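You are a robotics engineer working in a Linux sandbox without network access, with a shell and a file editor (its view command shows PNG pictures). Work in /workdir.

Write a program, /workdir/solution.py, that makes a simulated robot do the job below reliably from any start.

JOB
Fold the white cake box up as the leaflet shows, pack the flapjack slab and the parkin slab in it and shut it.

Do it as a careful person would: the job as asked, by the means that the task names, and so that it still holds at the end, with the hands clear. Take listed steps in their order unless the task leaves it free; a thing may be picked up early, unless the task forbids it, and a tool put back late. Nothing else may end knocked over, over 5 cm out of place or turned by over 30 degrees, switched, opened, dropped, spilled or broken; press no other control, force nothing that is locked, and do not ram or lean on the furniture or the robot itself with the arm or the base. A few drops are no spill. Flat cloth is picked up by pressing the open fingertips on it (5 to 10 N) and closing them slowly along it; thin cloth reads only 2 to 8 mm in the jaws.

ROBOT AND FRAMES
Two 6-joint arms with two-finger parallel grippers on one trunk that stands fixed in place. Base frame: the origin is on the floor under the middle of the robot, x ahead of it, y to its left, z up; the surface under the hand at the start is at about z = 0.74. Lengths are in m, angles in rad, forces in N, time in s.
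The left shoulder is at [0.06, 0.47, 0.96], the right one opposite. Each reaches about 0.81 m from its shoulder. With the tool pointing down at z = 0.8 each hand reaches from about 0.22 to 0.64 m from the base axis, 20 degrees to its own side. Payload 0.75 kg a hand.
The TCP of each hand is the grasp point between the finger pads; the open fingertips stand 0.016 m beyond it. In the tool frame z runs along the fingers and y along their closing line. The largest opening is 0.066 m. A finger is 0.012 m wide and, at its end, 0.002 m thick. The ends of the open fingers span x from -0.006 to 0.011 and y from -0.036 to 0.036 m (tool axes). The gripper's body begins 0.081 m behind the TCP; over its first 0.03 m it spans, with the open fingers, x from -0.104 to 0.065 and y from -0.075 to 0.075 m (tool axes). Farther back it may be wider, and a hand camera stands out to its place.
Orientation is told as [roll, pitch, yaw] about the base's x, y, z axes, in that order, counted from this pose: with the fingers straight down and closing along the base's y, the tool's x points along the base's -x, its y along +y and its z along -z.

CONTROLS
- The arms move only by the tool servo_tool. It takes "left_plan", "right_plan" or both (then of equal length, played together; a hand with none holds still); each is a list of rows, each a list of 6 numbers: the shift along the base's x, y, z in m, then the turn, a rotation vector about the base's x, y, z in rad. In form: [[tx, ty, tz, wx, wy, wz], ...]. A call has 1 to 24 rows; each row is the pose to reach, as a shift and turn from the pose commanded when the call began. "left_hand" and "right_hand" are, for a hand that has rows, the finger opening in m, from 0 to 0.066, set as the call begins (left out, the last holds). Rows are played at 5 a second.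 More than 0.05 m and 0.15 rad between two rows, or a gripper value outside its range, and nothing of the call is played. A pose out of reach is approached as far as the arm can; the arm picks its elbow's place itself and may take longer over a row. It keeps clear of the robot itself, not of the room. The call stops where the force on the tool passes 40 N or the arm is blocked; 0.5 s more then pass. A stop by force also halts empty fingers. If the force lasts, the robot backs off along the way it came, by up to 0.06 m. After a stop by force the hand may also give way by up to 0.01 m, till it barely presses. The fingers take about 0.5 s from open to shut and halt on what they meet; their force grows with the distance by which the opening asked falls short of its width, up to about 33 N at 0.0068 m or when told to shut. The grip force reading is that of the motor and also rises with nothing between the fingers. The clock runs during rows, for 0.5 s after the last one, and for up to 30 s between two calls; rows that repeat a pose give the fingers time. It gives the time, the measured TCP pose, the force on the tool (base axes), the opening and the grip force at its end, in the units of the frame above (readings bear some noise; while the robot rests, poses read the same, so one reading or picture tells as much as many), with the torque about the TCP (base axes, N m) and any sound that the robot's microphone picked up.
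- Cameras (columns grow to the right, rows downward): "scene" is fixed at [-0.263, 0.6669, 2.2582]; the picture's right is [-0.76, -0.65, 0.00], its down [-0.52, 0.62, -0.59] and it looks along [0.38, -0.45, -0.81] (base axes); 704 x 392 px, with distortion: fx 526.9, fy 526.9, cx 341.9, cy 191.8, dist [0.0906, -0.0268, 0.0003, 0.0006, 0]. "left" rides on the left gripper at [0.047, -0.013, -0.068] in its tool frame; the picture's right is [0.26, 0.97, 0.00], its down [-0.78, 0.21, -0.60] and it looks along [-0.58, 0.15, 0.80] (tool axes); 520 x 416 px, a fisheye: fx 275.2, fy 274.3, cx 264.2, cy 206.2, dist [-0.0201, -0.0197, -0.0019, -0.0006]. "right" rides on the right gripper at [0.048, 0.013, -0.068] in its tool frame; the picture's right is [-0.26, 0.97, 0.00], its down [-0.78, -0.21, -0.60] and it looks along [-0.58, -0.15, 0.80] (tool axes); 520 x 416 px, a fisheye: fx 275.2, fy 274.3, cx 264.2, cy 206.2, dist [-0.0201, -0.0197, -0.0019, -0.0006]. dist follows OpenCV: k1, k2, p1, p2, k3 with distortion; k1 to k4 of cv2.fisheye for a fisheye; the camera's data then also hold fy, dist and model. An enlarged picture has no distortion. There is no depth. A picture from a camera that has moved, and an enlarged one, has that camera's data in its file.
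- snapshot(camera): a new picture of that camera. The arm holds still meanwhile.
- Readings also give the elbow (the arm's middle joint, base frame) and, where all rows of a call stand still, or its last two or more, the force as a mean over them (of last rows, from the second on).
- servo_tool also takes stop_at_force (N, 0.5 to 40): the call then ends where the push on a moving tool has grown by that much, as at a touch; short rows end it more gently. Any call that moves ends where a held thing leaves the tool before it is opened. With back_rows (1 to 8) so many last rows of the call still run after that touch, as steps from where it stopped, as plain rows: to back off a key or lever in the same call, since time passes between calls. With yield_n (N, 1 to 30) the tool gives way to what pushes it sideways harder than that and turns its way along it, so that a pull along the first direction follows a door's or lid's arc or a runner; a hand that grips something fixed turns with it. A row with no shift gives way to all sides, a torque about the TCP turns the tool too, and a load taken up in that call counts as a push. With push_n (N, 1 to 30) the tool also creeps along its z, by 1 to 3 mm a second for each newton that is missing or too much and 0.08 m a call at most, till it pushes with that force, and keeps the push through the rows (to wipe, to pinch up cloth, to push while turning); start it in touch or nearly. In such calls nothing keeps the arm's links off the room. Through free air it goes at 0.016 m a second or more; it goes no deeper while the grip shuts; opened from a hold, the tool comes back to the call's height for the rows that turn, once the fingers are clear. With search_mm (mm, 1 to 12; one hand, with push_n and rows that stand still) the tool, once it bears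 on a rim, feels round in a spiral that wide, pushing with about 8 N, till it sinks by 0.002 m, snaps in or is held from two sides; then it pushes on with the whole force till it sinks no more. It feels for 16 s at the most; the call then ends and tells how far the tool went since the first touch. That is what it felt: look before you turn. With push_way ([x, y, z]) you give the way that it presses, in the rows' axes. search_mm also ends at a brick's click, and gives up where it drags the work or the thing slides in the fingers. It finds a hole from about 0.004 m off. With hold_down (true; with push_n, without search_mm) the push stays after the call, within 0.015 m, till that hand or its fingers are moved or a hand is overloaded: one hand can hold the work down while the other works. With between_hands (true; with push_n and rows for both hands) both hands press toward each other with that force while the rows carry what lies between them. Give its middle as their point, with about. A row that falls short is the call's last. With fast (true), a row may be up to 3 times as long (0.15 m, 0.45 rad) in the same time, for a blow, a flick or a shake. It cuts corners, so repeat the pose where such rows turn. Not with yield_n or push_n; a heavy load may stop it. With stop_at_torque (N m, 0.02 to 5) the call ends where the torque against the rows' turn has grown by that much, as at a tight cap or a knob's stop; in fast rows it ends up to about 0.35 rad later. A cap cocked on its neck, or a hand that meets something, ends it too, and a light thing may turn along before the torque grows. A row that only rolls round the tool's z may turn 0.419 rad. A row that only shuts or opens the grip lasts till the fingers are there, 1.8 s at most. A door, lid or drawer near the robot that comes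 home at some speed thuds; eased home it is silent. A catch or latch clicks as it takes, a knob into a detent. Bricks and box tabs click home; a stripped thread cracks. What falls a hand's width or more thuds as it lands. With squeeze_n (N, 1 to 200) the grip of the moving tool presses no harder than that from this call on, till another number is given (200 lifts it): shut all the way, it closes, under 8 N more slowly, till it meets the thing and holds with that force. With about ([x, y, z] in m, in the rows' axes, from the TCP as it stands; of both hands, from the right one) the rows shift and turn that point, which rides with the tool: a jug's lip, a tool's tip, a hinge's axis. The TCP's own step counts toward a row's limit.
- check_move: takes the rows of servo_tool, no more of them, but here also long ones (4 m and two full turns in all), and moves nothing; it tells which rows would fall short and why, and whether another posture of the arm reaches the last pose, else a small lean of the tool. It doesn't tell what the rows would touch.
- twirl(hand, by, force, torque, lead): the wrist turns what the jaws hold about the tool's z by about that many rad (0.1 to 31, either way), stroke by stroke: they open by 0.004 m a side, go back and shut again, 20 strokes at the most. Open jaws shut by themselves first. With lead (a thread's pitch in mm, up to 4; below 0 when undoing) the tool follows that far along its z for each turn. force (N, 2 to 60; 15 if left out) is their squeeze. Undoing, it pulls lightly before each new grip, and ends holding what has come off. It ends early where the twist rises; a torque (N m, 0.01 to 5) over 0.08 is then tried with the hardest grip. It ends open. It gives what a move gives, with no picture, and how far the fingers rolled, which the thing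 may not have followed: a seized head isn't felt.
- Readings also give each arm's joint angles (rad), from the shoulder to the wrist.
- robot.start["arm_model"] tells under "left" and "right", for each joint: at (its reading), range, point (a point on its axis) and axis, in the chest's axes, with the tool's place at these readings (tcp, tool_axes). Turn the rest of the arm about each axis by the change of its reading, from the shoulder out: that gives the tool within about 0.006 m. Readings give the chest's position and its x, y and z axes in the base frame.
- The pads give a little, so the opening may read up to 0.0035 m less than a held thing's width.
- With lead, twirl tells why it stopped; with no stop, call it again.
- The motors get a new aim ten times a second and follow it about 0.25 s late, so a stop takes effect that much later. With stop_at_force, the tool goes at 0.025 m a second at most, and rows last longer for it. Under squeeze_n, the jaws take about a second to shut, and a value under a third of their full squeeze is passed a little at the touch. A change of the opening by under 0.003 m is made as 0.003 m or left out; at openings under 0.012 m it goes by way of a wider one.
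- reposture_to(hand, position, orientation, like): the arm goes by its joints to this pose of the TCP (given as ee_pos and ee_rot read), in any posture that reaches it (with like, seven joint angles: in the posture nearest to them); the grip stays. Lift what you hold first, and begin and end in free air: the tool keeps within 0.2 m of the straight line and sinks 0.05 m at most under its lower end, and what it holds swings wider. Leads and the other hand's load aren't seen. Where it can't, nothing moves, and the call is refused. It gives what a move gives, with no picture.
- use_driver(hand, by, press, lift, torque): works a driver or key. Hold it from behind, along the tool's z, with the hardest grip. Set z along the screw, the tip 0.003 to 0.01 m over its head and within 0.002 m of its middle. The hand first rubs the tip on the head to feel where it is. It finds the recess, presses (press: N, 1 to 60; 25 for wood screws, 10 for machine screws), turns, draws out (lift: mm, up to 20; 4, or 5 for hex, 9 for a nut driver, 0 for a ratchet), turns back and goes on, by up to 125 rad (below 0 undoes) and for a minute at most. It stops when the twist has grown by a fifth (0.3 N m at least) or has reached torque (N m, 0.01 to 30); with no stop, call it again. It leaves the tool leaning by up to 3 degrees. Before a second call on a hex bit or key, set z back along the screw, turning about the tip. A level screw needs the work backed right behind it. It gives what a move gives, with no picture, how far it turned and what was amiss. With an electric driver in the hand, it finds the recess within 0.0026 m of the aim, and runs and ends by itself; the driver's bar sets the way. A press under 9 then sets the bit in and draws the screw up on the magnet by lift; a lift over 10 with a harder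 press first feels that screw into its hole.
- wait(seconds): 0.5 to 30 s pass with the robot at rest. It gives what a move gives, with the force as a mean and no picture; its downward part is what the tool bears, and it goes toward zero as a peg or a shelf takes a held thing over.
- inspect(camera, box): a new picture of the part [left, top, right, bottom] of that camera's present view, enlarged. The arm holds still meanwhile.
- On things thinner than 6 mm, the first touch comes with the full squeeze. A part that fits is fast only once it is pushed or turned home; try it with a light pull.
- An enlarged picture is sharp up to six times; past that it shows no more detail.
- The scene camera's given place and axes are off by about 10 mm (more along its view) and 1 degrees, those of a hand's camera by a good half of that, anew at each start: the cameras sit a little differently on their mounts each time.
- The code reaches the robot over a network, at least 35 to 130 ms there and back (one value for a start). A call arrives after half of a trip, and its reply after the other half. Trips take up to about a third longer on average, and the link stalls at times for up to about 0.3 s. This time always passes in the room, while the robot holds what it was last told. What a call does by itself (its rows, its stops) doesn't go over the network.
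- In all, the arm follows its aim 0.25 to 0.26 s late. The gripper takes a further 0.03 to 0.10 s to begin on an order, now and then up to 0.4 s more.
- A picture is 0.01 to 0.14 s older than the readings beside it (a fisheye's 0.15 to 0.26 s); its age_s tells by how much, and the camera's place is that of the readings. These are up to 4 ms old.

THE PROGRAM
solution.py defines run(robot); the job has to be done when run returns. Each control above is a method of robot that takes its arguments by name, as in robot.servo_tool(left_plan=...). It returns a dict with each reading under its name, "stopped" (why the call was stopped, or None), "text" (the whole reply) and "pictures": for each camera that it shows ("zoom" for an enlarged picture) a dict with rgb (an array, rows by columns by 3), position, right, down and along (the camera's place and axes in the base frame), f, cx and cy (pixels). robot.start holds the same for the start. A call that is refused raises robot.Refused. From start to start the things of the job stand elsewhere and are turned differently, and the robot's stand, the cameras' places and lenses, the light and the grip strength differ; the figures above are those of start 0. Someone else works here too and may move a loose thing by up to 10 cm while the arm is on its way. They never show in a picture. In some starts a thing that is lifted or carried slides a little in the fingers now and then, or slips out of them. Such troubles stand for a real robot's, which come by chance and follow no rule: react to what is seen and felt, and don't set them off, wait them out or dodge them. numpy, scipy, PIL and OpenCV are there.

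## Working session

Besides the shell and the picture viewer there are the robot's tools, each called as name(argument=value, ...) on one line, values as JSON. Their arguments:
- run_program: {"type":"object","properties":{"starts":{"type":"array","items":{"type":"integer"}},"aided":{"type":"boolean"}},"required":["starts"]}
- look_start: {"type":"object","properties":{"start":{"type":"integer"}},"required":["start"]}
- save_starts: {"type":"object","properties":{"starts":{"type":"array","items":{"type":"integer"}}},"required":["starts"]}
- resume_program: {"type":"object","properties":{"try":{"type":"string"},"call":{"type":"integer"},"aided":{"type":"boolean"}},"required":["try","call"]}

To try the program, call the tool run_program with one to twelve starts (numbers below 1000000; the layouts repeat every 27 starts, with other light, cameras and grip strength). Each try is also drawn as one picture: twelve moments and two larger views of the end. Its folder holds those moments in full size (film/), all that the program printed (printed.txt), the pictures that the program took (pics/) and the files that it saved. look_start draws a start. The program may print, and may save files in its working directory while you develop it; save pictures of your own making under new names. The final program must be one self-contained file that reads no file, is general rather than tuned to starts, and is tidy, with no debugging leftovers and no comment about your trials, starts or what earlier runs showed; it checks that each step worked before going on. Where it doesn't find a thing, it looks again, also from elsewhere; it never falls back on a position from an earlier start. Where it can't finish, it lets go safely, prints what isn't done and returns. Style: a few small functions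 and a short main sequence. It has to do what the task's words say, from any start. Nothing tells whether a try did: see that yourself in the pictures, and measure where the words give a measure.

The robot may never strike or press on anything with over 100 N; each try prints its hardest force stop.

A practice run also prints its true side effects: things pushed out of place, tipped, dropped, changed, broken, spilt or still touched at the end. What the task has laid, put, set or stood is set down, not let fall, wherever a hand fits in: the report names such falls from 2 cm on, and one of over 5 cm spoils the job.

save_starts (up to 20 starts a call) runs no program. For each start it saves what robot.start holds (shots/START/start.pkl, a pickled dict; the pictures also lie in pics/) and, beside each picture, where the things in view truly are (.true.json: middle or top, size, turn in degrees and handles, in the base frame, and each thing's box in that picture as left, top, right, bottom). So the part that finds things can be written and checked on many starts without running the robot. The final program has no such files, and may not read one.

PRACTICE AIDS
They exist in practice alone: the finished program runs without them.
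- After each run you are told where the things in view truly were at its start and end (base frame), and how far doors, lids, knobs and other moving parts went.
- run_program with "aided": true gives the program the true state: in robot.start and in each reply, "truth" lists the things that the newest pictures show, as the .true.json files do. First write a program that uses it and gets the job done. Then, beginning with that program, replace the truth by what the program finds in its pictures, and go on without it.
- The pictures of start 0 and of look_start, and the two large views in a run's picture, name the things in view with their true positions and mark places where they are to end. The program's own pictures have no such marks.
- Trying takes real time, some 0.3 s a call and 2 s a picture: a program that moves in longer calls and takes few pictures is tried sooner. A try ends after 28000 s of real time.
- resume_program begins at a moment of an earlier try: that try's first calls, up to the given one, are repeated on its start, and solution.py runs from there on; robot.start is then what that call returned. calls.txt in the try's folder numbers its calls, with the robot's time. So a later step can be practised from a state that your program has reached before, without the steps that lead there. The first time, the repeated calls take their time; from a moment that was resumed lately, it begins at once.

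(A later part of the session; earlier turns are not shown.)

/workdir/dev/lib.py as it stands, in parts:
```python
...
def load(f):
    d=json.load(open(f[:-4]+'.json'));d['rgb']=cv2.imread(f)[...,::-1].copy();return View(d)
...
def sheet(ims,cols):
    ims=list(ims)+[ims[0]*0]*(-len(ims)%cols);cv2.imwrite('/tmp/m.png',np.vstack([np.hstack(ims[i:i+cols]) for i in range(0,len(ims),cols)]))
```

```bash
cd /workdir/dev; cat steps3.py e18.py e24.py pack.py lid.py e27.py e28.py drag.py slab.py
```

```text
def press(rig, hand, box, x, y, R, force):
    """Hold the card down with the shut fingertips."""
    T = box.place('back wall') @ tool_at((x, y, CARD), R, min(TIP_CORNERS, key=lambda c: (R @ c)[2]))
    come(rig, hand, [raised(T, 8)], SHUT, back=0, up=70)
    rig.move(hand, T, (T, down(force)), step=4)


TIP_CORNERS = [vec(x, y, 15) for x in (-1.5, 8.3) for y in (-1.8, 1.8)]


class Edge:
    """Stops for an open hand whose outer fingertip works at the free edge of a flat panel."""
    OPENING = 44

    def __init__(self, box, name, along, roll, rock, slant, tilt):
        parent, way, self.crease, outline = PANELS[name]
        self.pose, self.out, self.length = box.place(parent), vec(*way, 0), (outline @ way).max() - self.crease
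        self.along, self.roll, self.rock, self.slant, self.tilt = along, roll, rock, slant, tilt

    def stop(self, reach, height, inward, upward, slant, tilt=10, yaw=0, corner=0):
        out, side = self.out, np.cross((0, 0, 1), self.out)
        R = lean(np.degrees(np.arctan2(out[1], out[0])), 0, self.roll)
        R = rz(np.radians(yaw)) @ turn(side * np.radians(tilt)) @ turn(out * np.radians(slant)) @ R
        tip = self.tip = vec(3.4 + 4.9 * corner * np.sign(R[:, 0] @ side), self.OPENING / 2 * np.sign(R[:, 1] @ out), 15)
        T = self.pose @ tool_at(out * (self.crease + reach) + np.abs(side) * self.along + (0, 0, height), R, tip)
        return T, self.pose[:3, :3] @ (vec(0, 0, upward) - out * inward)

    def catching(self):
        """One corner of the tip lifts the edge a little by friction, and the other corner swings in under it."""
        L, s = self.length, self.rock
        return [self.stop(L + gap, height, inward, upward, s * slant, 10, s * yaw, s) for gap, height, inward, upward, slant, yaw in
                ((8, 7, 0, 0, 0, 12), (8, 0, 0, -1, 0, 12), (0, 0, 4, -1, 0, 12), (0, 0, 18, -1, 0, 12), (0, 5, 18, 1, 20, 12), (0, 5, 18, 2, 20, -3))]

    def pushing(self, degrees, force=5):
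        a, L, t = np.radians(degrees), self.length, np.clip((degrees - 45) / 45, 0, 1)
        slant, tilt = 20 * self.rock * (1 - t) + self.slant * t, np.interp(degrees, (0, 30), (10, self.tilt))
        if degrees < 50:
            return self.stop(L * np.cos(a), L * np.sin(a) - 4, np.interp(degrees, (15, 45), (18, 9)), 3, slant, tilt, -3 * self.rock, -self.rock)
        reach, height = 0.7 * L * np.cos(a) + 1.5 * np.sin(a), 1.5 + 0.7 * L * np.sin(a) - 1.5 * np.cos(a)
        return self.stop(reach, height, force * np.sin(a), force * np.cos(a), slant, tilt, 0, -np.sign(slant))


def persist(rig, hand, stop, rounds=2):
    """Lead the joints on by what they fall short of a stop under load."""
    arm = rig.arms[hand]
    for _ in range(rounds):
        arm.learn_sag()
        rig.move(hand, stop, hold=2)


def turn_up(rig, hand, edge, top, name):
    rising = [edge.pushing(a) for a in (15, 30, 45, *np.linspace(85, top, 5))]
    come(rig, hand, edge.catching() + rising, edge.OPENING, back=0, up=60)
    sag = rig.arms[hand].sag
    for k,stop in enumerate(edge.catching()[1:]+rising[:3]):
        rig.move(hand, stop, step=3);angle(rig,hand,name,k,edge.tip)
    rig.move(hand, *rising[3:], step=5, hold=2);angle(rig,hand,name,'top')
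    persist(rig, hand, rising[-1])
    rig.call("wait", seconds=5);angle(rig,hand,name,'held')
    rig.arms[hand].sag = sag
    clear = edge.stop(20, 0.7 * edge.length + 6, 0, 0, edge.slant, edge.tilt)
    rig.move(hand, (rising[5][0], FREE), (rising[3][0], FREE), clear, step=8)


def panel_grip(box, name, along, R):
    """Tool pose that holds an upright panel by its faces."""
    parent, way, crease, _ = PANELS[name]
    return box.place(parent) @ tool_at(vec(*way, 0) * crease + vec(*np.abs(way[::-1]), 0) * along + (0, 0, 18), R)


def fold_panel(rig, box, name, lifter, top, holder, goal=None):
    press(rig, FRONT, box, *holder, 27)
    box = peek(rig, 'pressed')
    edge = Edge(box, name, *lifter)
    turn_up(rig, BACK, edge, top, name)
    if goal is not None:
        R = edge.pose[:3, :3].T @ edge.stop(0, 0, 0, 0, edge.slant, 0)[0][:3, :3]
        rig.move(BACK, panel_grip(box, name, edge.along, R), hold=1)
        shut(rig, BACK)
    leave(rig, FRONT, SHUT, 30, 80)
    park(rig, FRONT)
    if goal is not None:
        rig.move(BACK, panel_grip(goal, name, edge.along, R), step=10, hold=2)
    leave(rig, BACK, edge.OPENING, 40, 50)
    park(rig, BACK)


def front_grip(box):
    return box.pose @ tool_at((0, -73.2, 22), DOWN)


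def seat_tabs(rig, box):
    T = box.pose @ tool_at((0, -72, 51), lean(90, 0))
    come(rig, FRONT, [raised(T, 10)], SHUT, back=0, up=50)
    rig.move(FRONT, T, (T, down(20)), step=4, hold=3);note(rig,FRONT,'seat',TIP,1)
    rig.move(FRONT, (T, FREE), raised(T, 50), step=10)


def fold_back_ears(rig, box):
    goal = at(350, -90, 0, box.angles)
    come(rig, FRONT, [front_grip(box), front_grip(goal)], 40, back=40, up=30)
    shut(rig, FRONT)
    rig.move(FRONT, front_grip(goal), (front_grip(goal), down(12)), step=12)
    for name, heading in (("far back ear", -70), ("near back ear", -110)):
        fold_ear(rig, BACK, goal, name, lean(heading, 30))
    leave(rig, FRONT, 40, 45, 30)
    park(rig, BACK)
    park(rig, FRONT)


def rocked(box, tray, lid=0):
    """The box with its tray and its back wall at these angles from the table; box is where it lies when flat."""
    return box.changed(spin(box.pose, put(box.pose, (0, 76.5, CARD / 2)), -box.pose[:3, 0], tray), {"back wall": tray + lid})


def tipping(box, degrees, force, gap=0, roll=90):
    frame = rocked(box, degrees).pose
    return tool_at(put(frame, (0, -78.5 - gap, 20)), box.pose[:3, :3] @ lean(90, 45, roll)), frame[:3, :3] @ (0, force, force / 10)


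def leaning(x, y, roll):
    """Tool axes with the hand leaning toward x and y by these angles."""
    return turn(np.radians([-y, x, 0])) @ lean(roll, 0)


def raise_back(rig, box):
    press(rig, BACK, box, 0, 113, leaning(3, 36, 120), 22)
    stops = [tipping(box, 0, 0, 10), tipping(box, 0, 9)] + [tipping(box, a, 9) for a in np.linspace(10, 90, 9)]
    come(rig, FRONT, stops, SHUT, back=15, up=60)
    rig.move(FRONT, stops[1], hold=3);note(rig,FRONT,'0',TIP,1)
    rig.move(FRONT, *stops[2:5], step=6);note(rig,FRONT,'30',TIP,1)
    rig.move(FRONT, *stops[5:8], step=8);note(rig,FRONT,'60',TIP,1)
    rig.move(FRONT, *stops[8:], step=8);note(rig,FRONT,'90',TIP,1)
    rig.call("wait", seconds=5)
    rig.move(FRONT, *[tipping(box, a, 3) for a in (75, 60, 50)], tipping(box, 45, 0, 12), step=8);note(rig,FRONT,'back',TIP,1)
    leave(rig, FRONT, SHUT, 20, 30)
    park(rig, FRONT)
    leave(rig, BACK, SHUT, 30, 60)
    park(rig, BACK)
@guarded
def run(rig):
    box=at(375,11,0,{**rig.state.angles,'near side':90})
    roll_front(rig,box);checkpoint(rig,'r65')
    def P(w,z,tilt=0): return box.pose@tool_at((0,-78,z),rx(np.radians(tilt))@DOWN,TIP-(0,w/2,0))
    rig.move(FRONT,(P(28,15),down(2)),grip=28,step=5);note(rig,FRONT,'28',TIP,1)
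    rig.move(FRONT,(P(20,10),FREE),grip=0,step=5,hold=3);note(rig,FRONT,'low',TIP,1)
    for t in (6,12,18):
        rig.move(FRONT,P(rig.arms[FRONT].opening,10,t),step=5,hold=2);note(rig,FRONT,f'tilt {t}',TIP,1)
    rig.move(FRONT,P(rig.arms[FRONT].opening,10,0),step=5,hold=2);note(rig,FRONT,f'tilt 0',TIP,1)
    leave(rig,FRONT,30);park(rig,FRONT);b=peek(rig,'front');checkpoint(rig,'front')
@guarded
def run(rig):
    box=rig.state
    fold_panel(rig,box,'flap',(-4,90,1,5,30),135,(16,142,leaning(-2,-20,139)));box=peek(rig,'flap');checkpoint(rig,'flap')
    flat=box.changed(box.place('back wall'))
    goal=at(370,-110,0,box.angles)
    path=[front_grip(box)]+[front_grip(rocked(flat,a)) for a in (25,12,0)]+[front_grip(goal)]
    come(rig,FRONT,path,40,back=45,up=20)
    shut(rig,FRONT);note(rig,FRONT,'grip',TIP,1)
    rig.move(FRONT,*path[1:],step=8,hold=2);note(rig,FRONT,'down',TIP,1)
    leave(rig,FRONT,40,45,30);box=peek(rig,'rocked')
    seat_tabs(rig,box);park(rig,FRONT);box=peek(rig,'seated',('left','right','scene'));checkpoint(rig,'tray')
def slide(rig, box, goal):
    come(rig, FRONT, [front_grip(box), front_grip(goal)], 40, back=40, up=30)
    shut(rig, FRONT)
    rig.move(FRONT, front_grip(goal), step=12,hold=2)
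    leave(rig, FRONT, 40, 45, 30)
def pack(rig,hand,slab,box,x):
    arm=rig.arms[hand];best=None
    for flip in (90,-90):
        spot=box.pose@pose(rz(np.radians(flip)),(x,3,CARD))
        for head in (90,-90):
            T=box.pose@tool_at((x,3,CARD+9),rx(np.radians(SIGN[hand]*6))@lean(head,0));G=slab@inv(spot)@T
            q,p=arm.joints(T),arm.joints(G)
            if q is None or p is None: continue
            s=min(joint_room(q),joint_room(p),.3)-.1*np.abs(q-p).sum()
            if best is None or s>best[0]: best=(s,G,T)
    _,G,T=best
    come(rig,hand,[G,raised(T,130)],OPEN,back=35,up=40)
    shut(rig,hand,4);note(rig,hand,'slab')
    rig.move(hand,raised(G,30),step=10)
    side=box.pose@pose(p=(0,-SIGN[hand]*0,0))@inv(box.pose)@T
    h=165 if hand==BACK else 75
    rig.move(hand,raised(G,h),raised(T,h),step=20,hold=2);note(rig,hand,'carried',TIP,1)
    rig.reach(hand,raised(T,50));rig.reach(hand,raised(T,10),step=8);rig.move(hand,T,step=3,hold=2);note(rig,hand,'set',TIP,1)
    leave(rig,hand,55,50,30);park(rig,hand)
def lid_stop(box, wall, lid, force, y=248, tilt=45, gap=0):
    frame = box.changed(angles={"back wall": wall, "lid": lid}).place("lid")
    R = box.pose[:3, :3] @ lean(-90, tilt, 90)
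    side = np.sign(R[:, 1] @ -box.pose[:3, 1])
    if wall + lid < 69:
        point = put(frame, (0, 269, -gap)) + 20 * unit(R @ vec(0, -0.42 * side, 1))
    else:
        point = put(frame, (0, y, -gap))
    corner = min((vec(3.4, s * 1.8, 15) for s in (-1, 1)), key=lambda c: -(R @ c) @ frame[:3, 2])
    return tool_at(point, R, corner), frame[:3, 2] * force
def shoehorn(box, y=-70, z=51):
    R = box.pose[:3, :3] @ lean(90, 42, 90)
    return tool_at(put(box.pose, (0, y, z)), R, min((vec(3.4, s * 1.8, 15) for s in (-1, 1)), key=lambda c: (R @ c)[2]))
def clamp(box, depth=4, opening=17, tilt=42):
    """The tilted fingers astride the front wall's top; the upper one's back leads the flap in."""
    R = box.pose[:3, :3] @ lean(90, tilt, 90)
    return tool_at(put(box.pose, (0, -68.3, 51)), R, vec(3.4, opening / 2 * np.sign(R[2, 1]), 15 - depth))
@guarded
def run(rig):
    box=rig.state
    T=clamp(box);come(rig,FRONT,[backed(T,2)],24,back=25,up=30)
    rig.move(FRONT,T,hold=2);shut(rig,FRONT,12);note(rig,FRONT,'clamp')
    rig.move(FRONT,(T,down(4)),hold=1);note(rig,FRONT,'clamp',TIP,1);checkpoint(rig,'clamp')
    L=lambda *a,**k:lid_stop(box,*a,**k)
    come(rig,BACK,[L(36,0,0,gap=10),L(90,90,0,225,30)],SHUT,back=10,up=40)
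    rig.move(BACK,L(36,0,1),L(52,0,2),L(68,0,2),L(80,0,2),L(90,0,2),step=10,hold=2);note(rig,BACK,'up',TIP,1)
    rig.move(BACK,L(90,15,2,244,44),L(90,30,2,240,42),L(90,45,3,235,40),step=8,hold=2);note(rig,BACK,'45',TIP,1);checkpoint(rig,'l45')
    for lid,f in ((60,3),(68,4),(74,6),(80,7),(85,8)):
        rig.move(BACK,L(90,lid,f,228,35),step=4,hold=2);note(rig,BACK,str(lid),TIP,1)
        if np.linalg.norm(rig.arms[BACK].force)>20: return
    note(rig,FRONT,'horn');checkpoint(rig,'l85')
    rig.move(FRONT,(T,FREE),grip=rig.arms[FRONT].opening+4,hold=2);rig.move(FRONT,backed(T,30),step=6);note(rig,BACK,'out',TIP,1)
    rig.move(BACK,L(90,90,12,228,33),step=4,hold=4);note(rig,BACK,'home',TIP,1)
    rig.move(BACK,L(90,90,0,228,33),raised(L(90,90,0,228,33)[0],60),step=8);park(rig,BACK);park(rig,FRONT)
    rig.call('wait',seconds=20);peek(rig,'shut',('left','right','scene'))
@guarded
def run(rig):
    box=rig.state
    L=lambda lid,f:lid_stop(box,90,lid,f,212,42)
    rig.move(BACK,L(60,3),step=5,hold=2);note(rig,BACK,'60',TIP,1)
    for t in (33,24):
        rig.move(FRONT,(clamp(box,5,15,t),down(4)),step=4,hold=2);note(rig,FRONT,f'tilt {t}',TIP,1)
    for lid,f in ((66,5),(72,7),(78,8),(83,8)):
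        rig.move(BACK,L(lid,f),step=4,hold=2);note(rig,BACK,str(lid),TIP,1)
        if np.linalg.norm(rig.arms[BACK].force)>22: return
    note(rig,FRONT,'horn');checkpoint(rig,'l83');T=clamp(box,5,15,40)
    rig.move(FRONT,(T,FREE),grip=rig.arms[FRONT].opening+4,hold=2);rig.move(FRONT,backed(T,30),step=6);note(rig,BACK,'out',TIP,1)
    rig.move(BACK,L(90,14),step=4,hold=4);note(rig,BACK,'home',TIP,1)
    rig.move(BACK,L(90,0),raised(L(90,0)[0],60),step=8);park(rig,BACK);park(rig,FRONT)
    peek(rig,'off');rig.call('wait',seconds=30);peek(rig,'shut',('left','right','scene'))


def pressing(ground, spot, heading=90, tilt=35):
    """Tool pose with both open fingertips on the flat card."""
    R = lean(heading, tilt)
    return ground @ tool_at((*spot, CARD), R, min((vec(x, 0, 15) for x in (-1.5, 8.3)), key=lambda c: (R @ c)[2]))


def drag(rig, hand, T, goal):
    """Press on the card at T and slide it until the hand is at goal; gives the card's move."""
    arm = rig.arms[hand]
    come(rig, hand, [raised(T, 8), goal], 44, back=0, up=60)
    rig.move(hand, T, (T, down(14)), step=4, hold=1)
    start = arm.tool();note(rig,hand,'pressed',TIP,1)
    way = unit(put(goal, TIP) - put(T, TIP))
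    rig.move(hand, (T, way * 6 + down(14)), goal, step=9, hold=3);note(rig,hand,'dragged',TIP,1)
    end = pose(goal[:3, :3], goal[:3, 3] + (arm.tool()[:3, 3] - goal[:3, 3]) * (1, 1, 0))
    rig.move(hand, (end, down(27)), step=8, hold=2);note(rig,hand,'held',TIP,1)
    print('   by hand', (arm.tool() @ inv(start) @ rig.before)[:3,3], np.degrees(turn_of((arm.tool() @ inv(start) @ rig.before)[:3,:3])))


def fold_flat_panel(rig, box, name, place, spot, lifter, top):
    ground = box.place(PANELS[name][0]);rig.before=ground
    g = on_table(place[0], place[1], np.radians(place[2]))
    drag(rig, FRONT, pressing(ground, spot), pressing(g, spot))
    box = rig.state
    edge = Edge(box, name, *lifter)
    turn_up(rig, BACK, edge, top, name)
    leave(rig, BACK, edge.OPENING, 40, 50)
    park(rig, BACK)
    leave(rig, FRONT, 44, 30, 80)
    park(rig, FRONT)


# ---------------------------------------------------------------- the slabs

def slab_grip(rig, hand, slab, height):
    """Of the two upright grips across a slab, the one that suits the wrist."""
    options = [slab @ tool_at((0, 0, height), lean(heading, 0)) for heading in (0, 180)]
    return max(options, key=lambda T: joint_room(rig.arms[hand].joints(T)) - abs(rig.arms[hand].joints(T)[5]))


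def shift_slab(rig, hand, slab, x, y):
    T = slab_grip(rig, hand, slab, 5)
    goal = tool_at((x, y, TABLE + 5), lean(0, 0))
    come(rig, hand, [T], OPEN, back=35, up=40)
    shut(rig, hand, 4);note(rig,hand,'slab')
    rig.move(hand, raised(T, 10), raised(goal, 10), step=15, hold=2);note(rig,hand,'carried')
    rig.move(hand, goal, hold=2)
    leave(rig, hand, OPEN, back=30, up=50)
```

```bash
cd /workdir/dev; cat dbg.py mk.py lib.py flat.py e30.py mont.py
```

```text
import pickle,base64,traceback
np.set_printoptions(precision=1,suppress=True,linewidth=220)
LOC={'':(0,0),'left lid wing':(-95.3,199.4),'right lid wing':(95.3,199.4),'lid':(0,196.3),'left back ear':(-105.4,100.3),'right back ear':(105.4,100.3),'back wall':(0,100.8),'lid flap':(0,287.2),'right front ear':(105.5,-102.3),'left front ear':(-105.5,-102.3),'front wall':(0,-100.8),'left side':(-105.7,0),'right side':(105.7,0),'wall top':(0,-128.1),'inner wall':(0,-155.1)}
SHORT={'left lid wing':'Lw','right lid wing':'Rw','lid':'lid','left back ear':'Lb','right back ear':'Rb','back wall':'back','lid flap':'flap','right front ear':'Rf','left front ear':'Lf','front wall':'front','left side':'L','right side':'R','wall top':'top','inner wall':'inner'}
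def true_flat(T):
    D={t['name'][15:]:t['centre'][:2] for t in T if t['name'].startswith('white') and 'centre' in t}
    A=np.array([LOC[k] for k in D]);B=np.array(list(D.values()))*1000;a=A-A.mean(0);b=B-B.mean(0)
    th=np.arctan2((a[:,0]*b[:,1]-a[:,1]*b[:,0]).sum(),(a*b).sum())
    return on_table(*(B.mean(0)-rz(th)[:2,:2]@A.mean(0)),th)
class Spy:
    def __init__(s,robot,n=0): s.robot=robot;s.start=robot.start;s.Refused=robot.Refused;s.n=n;s.log=[];s.last=robot.start
    def __getattr__(s,name):
        def f(**k):
            s.n+=1;r=getattr(s.robot,name)(**k);s.last=r
            s.log.append((s.n,name,k,{a:(v if a!='pictures' else {n:{a:b for a,b in p.items() if a!='rgb'} for n,p in v.items()}) for a,v in r.items()}))
            if name=='servo_tool':
                extra=[l for l in r['text'].split('\n') if not l.startswith(('time','left_','right_','chest','left joints','right joints'))]
                extra=[l[:200] for l in extra if not l.startswith('stops so far')]
                if extra: print('   NOTE',s.n,extra)
            return r
        return f
def checkpoint(rig,name):
    d={k:v for k,v in rig.__dict__.items() if k not in('robot','arms','scene0')};d['arms']={h:dict(a.__dict__) for h,a in rig.arms.items()};d['heard']=''
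    if 'state' in d: d['state']=(d['state'].pose,d['state'].angles)
    pickle.dump((rig.robot.n,d),open(f'ck_{name}.pkl','wb'));print('CHECKPOINT',name,rig.robot.n)
def begin(robot):
    if 'RESUME' not in globals():
        rig=Rig(Spy(robot));rig.scene0=View(robot.start['pictures']['scene']);return rig
    n,d=pickle.loads(base64.b64decode(RESUME));d=dict(d);rig=Rig.__new__(Rig);rig.robot=Spy(robot,n);rig.arms={}
    for h,a in d.pop('arms').items(): rig.arms[h]=Arm.__new__(Arm);rig.arms[h].push=np.zeros(3);rig.arms[h].__dict__.update(a)
    if 'state' in d: d['state']=Box(*d['state'])
    rig.__dict__.update(d);rig.scene0=rig.picture('scene');return rig
def truth(rig,tag='',cams=('scene',),width=None):
    A={};b=None
    for c in cams:
        if c=='scene':
            u=rig.scene0.project(put(rig.box,(0,30,40)));w=width or rig.scene0.focal[0]*620/np.linalg.norm(rig.scene0.pose[:3,3]-rig.box[:3,3]);w=min(w,700);h=w*392/704
            u=np.clip(u,(w/2,h/2),(704-w/2,392-h/2));rig.picture('scene',[int(u[0]-w/2),int(u[1]-h/2),int(u[0]+w/2),int(u[1]+h/2)])
        else: rig.picture(c)
        for t in rig.robot.last.get('truth',[]):
            if 'now' in t and t['name'][15:] in SHORT: A[SHORT[t['name'][15:]]]=t['now']
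            if t['name']=='white cake box': b=t;rig.true_box=on_table(t['centre'][0]*1000,t['centre'][1]*1000,np.radians(t['yaw']))
    print(rig.robot.n,tag,'|',' '.join(f'{k}={A[k]:.1f}' for k in('L','R','Lf','Rf','front','top','inner','Lb','Rb','back','lid','Lw','Rw','flap') if k in A and abs(A[k])>0.6),'|',b and (b['centre'],b['yaw'],b['tilt']))
    return A,b
def show(rig,h,tag='',part=TIP):
    a=rig.arms[h];B=inv(rig.box)
    print(rig.robot.n,tag,h,'tip',put(B@a.tool(),part),'aim',put(B@a.tool(a.aim),part),'F',B[:3,:3]@a.force,'open %.1f'%a.opening)
def guarded(f):
    def run(robot):
        rig=begin(robot)
        try: f(rig)
        except Exception: traceback.print_exc(file=__import__('sys').stdout)
        pickle.dump(rig.robot.log,open('log.pkl','wb'))
    return run
NAMES={'far side':'right side','near side':'left side','far front ear':'right front ear','near front ear':'left front ear','far back ear':'right back ear','near back ear':'left back ear','far wing':'right lid wing','near wing':'left lid wing','flap':'lid flap','base':''}
def true_state(T,box):
    D={t['name'][15:]:t for t in T if t['name'].startswith('white')};key=lambda n:NAMES.get(n,n)
    box=box.changed(angles={n:D[key(n)]['now'] for n in CREASES if 'now' in D.get(key(n),{})})
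    N=[n for n in PANELS if 'centre' in D.get(key(n),{})];b0=box.changed(np.eye(4))
    A=np.array([put(b0.place(n),(*LOC[key(n)],1.5)) for n in N]);B=np.array([D[key(n)]['centre'] for n in N])*1000
    if len(N)<3: return box
    R=Rotation.align_vectors(B-B.mean(0),A-A.mean(0))[0].as_matrix();T=pose(R,B.mean(0)-R@A.mean(0))
    if R[2,2]>.9995 and abs(T[2,3]-740)<2: T=on_table(*T[:2,3],np.arctan2(R[1,0],R[0,0]))
    return box.changed(T)
def peek(rig,tag='',cams=HANDS):
    T=[]
    for c in cams:
        if c=='scene':
            u=rig.scene0.project(put(rig.state.pose,(0,30,60)));w=min(rig.scene0.focal[0]*700/np.linalg.norm(rig.scene0.pose[:3,3]-rig.state.pose[:3,3]),700);h=w*392/704
            u=np.clip(u,(w/2,h/2),(704-w/2,392-h/2));rig.picture('scene',[int(u[0]-w/2),int(u[1]-h/2),int(u[0]+w/2),int(u[1]+h/2)])
        else: rig.picture(c)
        T+=rig.robot.last.get('truth',[])
    old=rig.state.angles;b=rig.state=true_state(T,rig.state);seen={t['name'][15:] for t in T if 'now' in t}
    print(rig.robot.n,tag,'|',' '.join(f"{SHORT[NAMES.get(k,k)]}={v:.0f}{'' if NAMES.get(k,k) in seen else '?'}" for k,v in b.angles.items() if abs(v)>1 and (abs(v-old.get(k,0))>0.8 or tag in ('shut','all'))),'|',b.pose[:3,3]-(0,0,740),np.degrees(turn_of(b.pose[:3,:3])))
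    return b
def note(rig,h,tag,part=TIP,cam=0):
    a=rig.arms[h];r=rig.robot.last;g,m=r.get(h+'_gripper_force'),r.get(h+'_moment')
    if cam: peek(rig,tag,HANDS)
    print('   ',rig.robot.n,tag,h[0],put(inv(rig.state.pose)@a.tool(),part),'off',put(a.tool(),part)-put(a.tool(a.aim),part),'F',a.force,'M',m,'w %.1f'%a.opening,g)
def true_slab(rig,h,name):
    rig.picture('scene');T=list(rig.robot.last['truth']);rig.picture(h);T+=rig.robot.last['truth']
    t=[t for t in T if t['name'].startswith(name)][0];print(t)
    return on_table(t['centre'][0]*1000,t['centre'][1]*1000,np.radians(t['yaw']))
def angle(rig,h,name,tag,part=TIP):
    rig.picture(h);a=rig.arms[h];t=[t for t in rig.robot.last.get('truth',[]) if t['name']=='white cake box '+NAMES.get(name,name)]
    print('   ',rig.robot.n,tag,'%.1f'%t[0]['now'] if t else '?','tip',put(inv(rig.state.place(PANELS[name][0]))@a.tool(),part),'off',put(a.tool(),part)-put(a.tool(a.aim),part),'F',a.force)
#!/usr/bin/env python3
import sys,glob,base64,pickle,os
os.chdir('/workdir/dev');src=''
for a in sys.argv[1:]:
    if a.startswith('@'):
        run,name=a[1:].split(':');f=glob.glob(f'/workdir/runs/{run}*/ck_{name}.pkl');assert len(f)==1,f
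        raw=open(f[0],'rb').read();src+=f'\nRESUME={base64.b64encode(raw)!r}\n'
        import pickletools
        n=[arg for op,arg,_ in pickletools.genops(raw) if op.name.startswith('BININT')][0]
        print('resume',f[0].split('/')[3],n)
    else: src+=open(a+'.py').read()
open('../solution.py','w').write(src);compile(src,'s','exec')
import sys,pickle,glob,os,json,time
for m in ('core','see','box','track'): exec(open(f'/workdir/dev/{m}.py').read())
np.set_printoptions(precision=2,suppress=True,linewidth=200)
def load(f):
    d=json.load(open(f[:-4]+'.json'));d['rgb']=cv2.imread(f)[...,::-1].copy();return View(d)
def arms(run):
    n,d=pickle.load(open(sorted(glob.glob(glob.glob('/workdir/runs/'+run+'*')[0]+'/ck_*.pkl'))[0],'rb'));A={}
    for h in HANDS: A[h]=Arm.__new__(Arm);A[h].__dict__.update(d['arms'][h])
    return A,d
def shots(run):
    """(call number, hand, view, reply, last readings) of each hand picture of a run"""
    R=glob.glob(f'/workdir/runs/{run}*')[0];log=pickle.load(open(R+'/log.pkl','rb'));out=[]
    for h in HANDS:
        S=[];last=None
        for n,name,k,r in log:
            if 'left_ee_pos' in r: last=r
            if name=='snapshot' and k['camera']==h: S.append((n,r,last))
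        fs=[f for f in sorted(glob.glob(R+f'/pics/*_{h}.png')) if '000_' not in f];fs=fs[len(fs)-len(S):]
        for (n,r,last),f in zip(S,fs):
            v=load(f);v.file=f;v.hand=h;v.n=n;v.reply=r;v.last=last
            v.q=inverse(h,v.given@inv(MOUNT[h]),np.delete(last[h+'_joint angles'],2) if last else REST);out.append(v)
    return sorted(out,key=lambda v:v.n)
def overlay(v,box,cam,s=1.5,found=None):
    im=cv2.resize(v.rgb[...,::-1],None,fx=s,fy=s,interpolation=cv2.INTER_CUBIC).copy();idx,p,u,n=silhouette(v,box,cam)
    for i,a in zip(idx,u): cv2.circle(im,tuple(np.int32(((a+.5)*s-.5)*8)),9,(0,0,255) if found is None or i not in found else (0,160,0),-1,cv2.LINE_AA,3)
    cv2.putText(im,str(getattr(v,'n','')),(5,18),0,.6,(0,255,255),2);return im
def sheet(ims,cols):
    ims=list(ims)+[ims[0]*0]*(-len(ims)%cols);cv2.imwrite('/tmp/m.png',np.vstack([np.hstack(ims[i:i+cols]) for i in range(0,len(ims),cols)]))


HALF=np.array([(0,-176),(28.5,-176),(30.5,-179),(60.5,-179),(62.5,-176),(75.5,-176),(79,-131.3),(79,-124.6),(83.3,-124.6),(83.3,-82),(82,-76.5),(82,-73.3),(84.7,-73.3),(84.7,-131.7),(118,-131.7),(128,-111.5),(128,-73.3),(130,-73.3),(130,73.3),(128,73.3),(128,108),(118,127.3),(85,127.3),(85,73.3),(82,73.3),(82,124.7),(78.3,124.7),(78.3,130),(85.5,131.3),(93.5,136.5),(101.5,145.5),(109.7,158),(117.7,173.7),(117.7,244.5),(78.3,259.7),(78.3,267.8),(72,267.8),(61,306.6),(0,306.6)])
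OUTLINE=np.r_[HALF,HALF[-2:0:-1]*[-1,1]]
CARD=2.7
def _samples():
    P=[];N=[]
    for a,b in zip(OUTLINE,np.roll(OUTLINE,-1,0)):
        l=np.linalg.norm(b-a);n=np.array([b[1]-a[1],a[0]-b[0]])/l
        if l<9 or (81<abs(a[0]+b[0])/2<86 and abs(n[0])>.9): continue
        m=max(1,int(l/4)-1)
        for t in (np.arange(m)+1)/(m+1): P.append([*(a+(b-a)*t),0]);N.append([*n,0])
    return np.array(P),np.array(N)
SP,SN=_samples()
def flat_edges(view,cam,span):
    """cam: camera pose in the blank's frame"""
    P=SP.copy();P[:,2]=CARD*(((cam[:3,3]-P)*SN).sum(1)<0)
    u,n=view.across(P,np.cross([0,0,1],SN),cam)
    s=np.arange(-span-3,span+3.1,.5);C=view.colours(u[:,None]+s[:,None]*n[:,None]);B=C[...,2];R=C[...,0];r=B/(R+1)
    g=np.nan_to_num(B[:,5:-7]-B[:,7:-5]);ok=(r[:,:-12]>0.75)&(B[:,:-12]>80)&(r[:,12:]<0.72)&(R[:,12:]>50)&(B[:,12:]<0.7*B[:,:-12])
    sc=g*ok*np.exp(-(s[6:-6]/span)**2);good=(sc.max(1)>4)&(put(inv(cam),P)[:,2]>10)
    return P[good],(u+(s[6]+peak(sc,g)/2)[:,None]*n)[good],n[good]
def flat_fit(view,box,spread=vec(10,10,10,.06,.06,.06),spans=(45,30,20,12,6,3)):
    x=np.zeros(6);C=inv(box)@view.pose
    for span in spans:
        P,U,n=flat_edges(view,C@nudge(x),span)
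        x=fit(lambda x:np.r_[((view.project(P,C@nudge(x))-U)*n).sum(1),x/spread*span/6],x,spread,span/5)
    e=((view.project(P,C@nudge(x))-U)*n).sum(1);ok=abs(e)<1.2
    return P[ok],U[ok],n[ok]
ARM_SPREAD=np.r_[8,8,4,np.radians([.7,.7,.7,1,1,1,3,3,1.5])]
def fit_arm(arm,views,box):
    def miss(x): return np.concatenate([((v.project(v.edges[0],inv(box)@arm.tool(v.q,x)@arm.mount)-v.edges[1])*v.edges[2]).sum(1) for v in views])
    for soft in (10,2,1):
        arm.error=fit(lambda x:np.r_[miss(x),x/ARM_SPREAD*0.9],arm.error,ARM_SPREAD,soft)
    return np.median(abs(miss(arm.error)))
def park_pose(h): return pose(lean(0,0),(330,-SIGN[h]*480,1030))
def look_poses(arm,box):
    s=SIGN[arm.hand];out=[]
    for heading,tilt,roll,dist,y in((58,15,0,230,-20),(100,25,70,190,0),(100,35,120,170,-30),(20,25,120,180,20),(20,20,-100,180,0),(75,25,-120,180,20),(90,15,-60,220,0)):
        R=lean(s*heading,tilt,s*roll);look=R@unit(vec(-0.3,0,0.95));target=put(box,(0,30,0))+vec(0,-s*y,0)
        T=tool_at(target-look*dist,R,MOUNT[arm.hand][:3,3]);T[2,3]=max(T[2,3],810)
        if joint_room(arm.joints(T))>0.12: out.append(T)
    return out
def calibrate(rig,box):
    for h in HANDS:
        arm=rig.arms[h];views=[]
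        for T in look_poses(arm,box):
            tr=rig.swing(h,T);rig.play({h:tr+tr[-1:]*2},rest=True);arm.learn_sag()
            views.append(rig.picture(h))
        arm.mount,q=find_mount(arm,views)
        for v in views: v.pose=arm.tool(v.q)@arm.mount;v.edges=flat_fit(v,box)
        m=fit_arm(arm,views,box)
        for v in views: v.edges=flat_fit(v,box,spans=(4,3)) if not setattr(v,'pose',arm.tool(v.q)@arm.mount) else None
        m=fit_arm(arm,views,box)
        print(h,'mount',q,len(views),[len(v.edges[0]) for v in views],'px',round(m,2),np.round(arm.error[:3],1),np.round(np.degrees(arm.error[3:]),1))
        rig.play({h:rig.swing(h,park_pose(h))},rest=True);arm.learn_sag()
LOOKS = [((340, 340, 1040), 90, 30, 0), ((365, 70, 910), 58, 15, 0), ((415, 70, 890), 90, 15, -60), ((365, 45, 860), 20, 20, -100),
         ((390, 95, 860), 100, 25, 70), ((375, 95, 850), 90, 40, 180), ((345, 50, 860), 20, 20, 55), ((390, 110, 900), -90, 12, 180)]
@guarded
def run(rig):
    out=[];T0={t['name']:t for t in rig.robot.start['truth']}
    def snap(c,tag):
        r=rig.call('snapshot',camera=c);out.append((tag,c,r['pictures'][c],rig.arms[c].q if c!='scene' else None,r.get('truth'),rig.arms[c].opening if c!='scene' else None))
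        for t in r.get('truth',[]): T0[t['name']]=t
    def go(h,T): 
        tr=rig.swing(h,T);rig.play({h:tr+tr[-1:]*2},rest=True);rig.arms[h].learn_sag()
    for h in HANDS: park(rig,h)
    snap('scene','scene')
    for h in HANDS:
        s=SIGN[h]
        for k,(p,heading,tilt,roll) in enumerate(LOOKS):
            if k: go(h,pose(lean(s*heading,tilt,s*roll),vec(*p)*(1,-s,1)))
            snap(h,k)
        go(h,pose(lean(s*90,30),(340,-s*340,1040)));park(rig,h);snap(h,'again')
    snap('scene','scene2')
    for h,n in (('left','parkin slab'),('right','flapjack slab')):
        s=SIGN[h];go(h,pose(lean(0,0),(440,-s*370,1000)));snap(h,'over')
        go(h,pose(lean(0,0),(*vec(*T0[n]['centre'][:2])*1000,870)));snap(h,'slab')
        go(h,pose(lean(0,0),(440,-s*370,1000)))
    snap('scene','scene3')
    pickle.dump((rig.robot.start,out),open('views.pkl','wb'))
import sys,glob,cv2,numpy as np,os
def mont(fs,cols,out='/tmp/m.png',scale=1):
    ims=[cv2.imread(f) for f in fs]
    h=max(i.shape[0] for i in ims);w=max(i.shape[1] for i in ims)
    W=np.zeros((h*((len(ims)+cols-1)//cols),w*cols,3),np.uint8)
    for k,(i,f) in enumerate(zip(ims,fs)):
        i=i.copy();cv2.putText(i,os.path.basename(f)[:-4],(5,18),0,0.6,(0,255,255),2)
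        W[k//cols*h:k//cols*h+i.shape[0],k%cols*w:k%cols*w+i.shape[1]]=i
    if scale!=1: W=cv2.resize(W,None,fx=scale,fy=scale,interpolation=cv2.INTER_AREA)
    cv2.imwrite(out,W)
if __name__=='__main__':
    run=sorted(glob.glob('/workdir/runs/*'),key=os.path.getmtime)[-1] if sys.argv[1]=='last' else glob.glob('/workdir/runs/'+sys.argv[1]+'*')[0]
    fs=[f for f in sorted(glob.glob(run+'/pics/'+sys.argv[2]+'.png')) if not os.path.basename(f).startswith('000')]
    if len(sys.argv)>5: fs=eval('fs['+sys.argv[5]+']')
    print(run,len(fs));mont(fs,int(sys.argv[3]),scale=float(sys.argv[4]) if len(sys.argv)>4 else 1)
```

```bash
cd /workdir; ls; ls runs | tail -12; cd dev; cat > p0.py <<'E'
from lib import *
ims=[]
for s in (0,5,7,12,14,18,23,25):
    st,V=pickle.load(open(glob.glob(f'/workdir/runs/052_start{s}')[0]+'/views.pkl','rb'))
    im=V[0][2]['rgb'][...,::-1].copy();cv2.putText(im,str(s),(5,18),0,.6,(0,255,255),2);ims.append(im)
    if s==0: print([(v[0],v[1]) for v in V]);print({k:v for k,v in V[0][2].items() if k!='rgb'});print([t for t in V[0][4] if not t['name'].startswith('white cake box ')])
sheet(ims,2)
E
python3 p0.py
```

```text
dev
pics
runs
shots
solution.py
start0
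048_start11
049_start11
050_start11
051_start11
052_start0
052_start12
052_start14
052_start18
052_start23
052_start25
052_start5
052_start7
[('scene', 'scene'), (0, 'left'), (1, 'left'), (2, 'left'), (3, 'left'), (4, 'left'), (5, 'left'), (6, 'left'), (7, 'left'), ('again', 'left'), (0, 'right'), (1, 'right'), (2, 'right'), (3, 'right'), (4, 'right'), (5, 'right'), (6, 'right'), (7, 'right'), ('again', 'right'), ('scene2', 'scene'), ('over', 'left'), ('slab', 'left'), ('over', 'right'), ('slab', 'right'), ('scene3', 'scene')]
{'position': array([-0.26,  0.67,  2.26]), 'right': array([-0.76, -0.65,  0.  ]), 'down': array([-0.52,  0.62, -0.59]), 'along': array([ 0.38, -0.45, -0.81]), 'f': 526.9, 'cx': 341.9, 'cy': 191.8, 'fy': 526.9, 'dist': array([ 0.09, -0.03,  0.  ,  0.  ,  0.  ]), 'model': 'radial', 'age_s': 0.041}
[{'name': 'white cake box', 'centre': [0.319, -0.126, 0.741], 'size': [0.163, 0.153, 0.003], 'yaw': -31.0, 'tilt': 0, 'foot_top_z': [0.74, 0.743]}, {'name': 'flapjack slab', 'centre': [0.408, -0.459, 0.75], 'size': [0.11, 0.05, 0.02], 'yaw': -51.0, 'tilt': 0, 'foot_top_z': [0.74, 0.76]}, {'name': 'parkin slab', 'centre': [0.585, 0.229, 0.75], 'size': [0.11, 0.05, 0.02], 'yaw': 87.0, 'tilt': 0, 'foot_top_z': [0.74, 0.76]}, {'name': 'box leaflet', 'centre': [0.66, -0.16, 0.873], 'size': [0.42, 0.193, 0.265], 'yaw': -91.0, 'tilt': 0, 'foot_top_z': [0.74, 1.005]}]
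```

View /tmp/m.png

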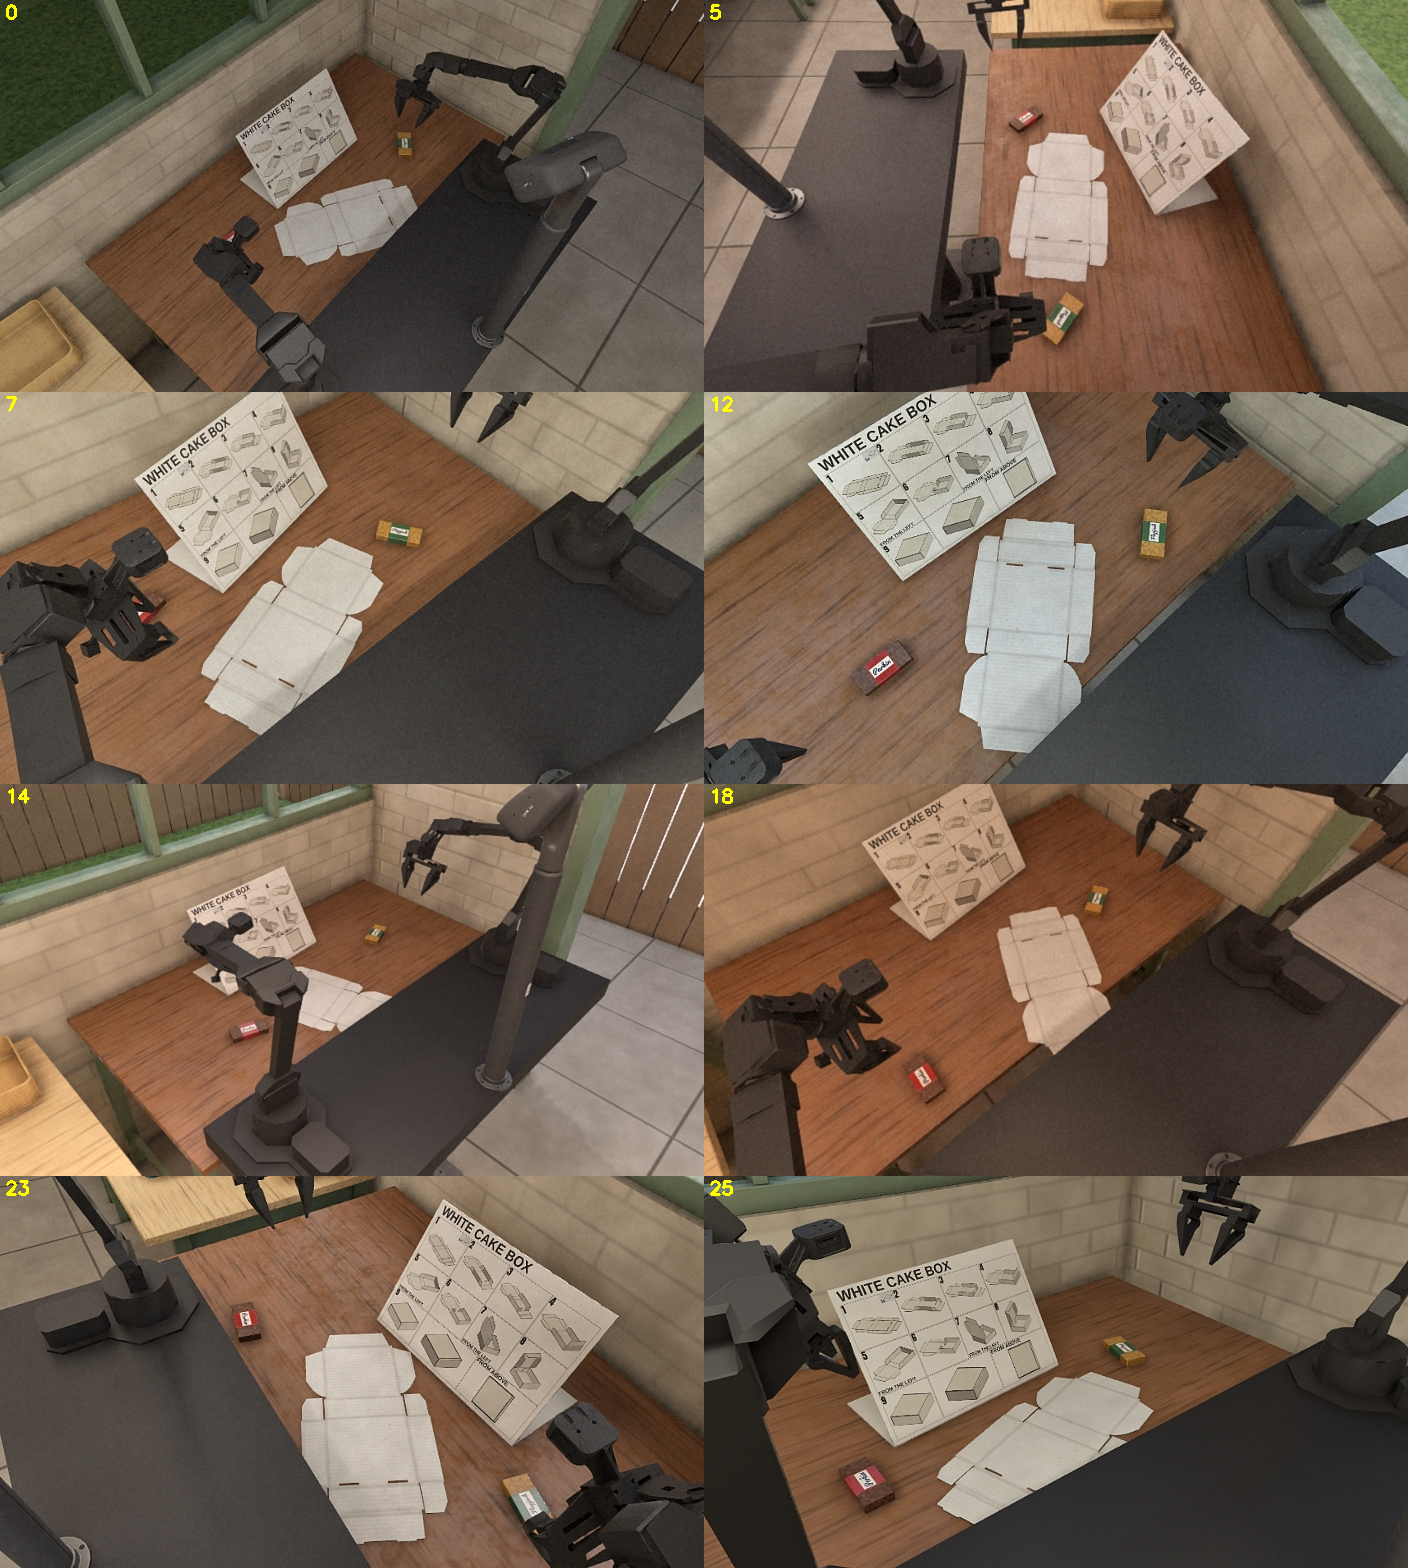

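```bash
cd /workdir/dev; cat > p1.py <<'E'
from lib import *
ims=[]
for s in (0,18,12):
    st,V=pickle.load(open(glob.glob(f'/workdir/runs/052_start{s}')[0]+'/views.pkl','rb'))
    for k in (1,2,3,4,5,6,7,8,10,11,12,21):
        im=cv2.resize(V[k][2]['rgb'][...,::-1],None,fx=.6,fy=.6,interpolation=cv2.INTER_AREA).copy();cv2.putText(im,f'{s} {V[k][1]} {V[k][0]}',(5,18),0,.6,(0,255,255),2);ims.append(im)
sheet(ims,6)
E
python3 p1.py
```

```text
(no output)
```

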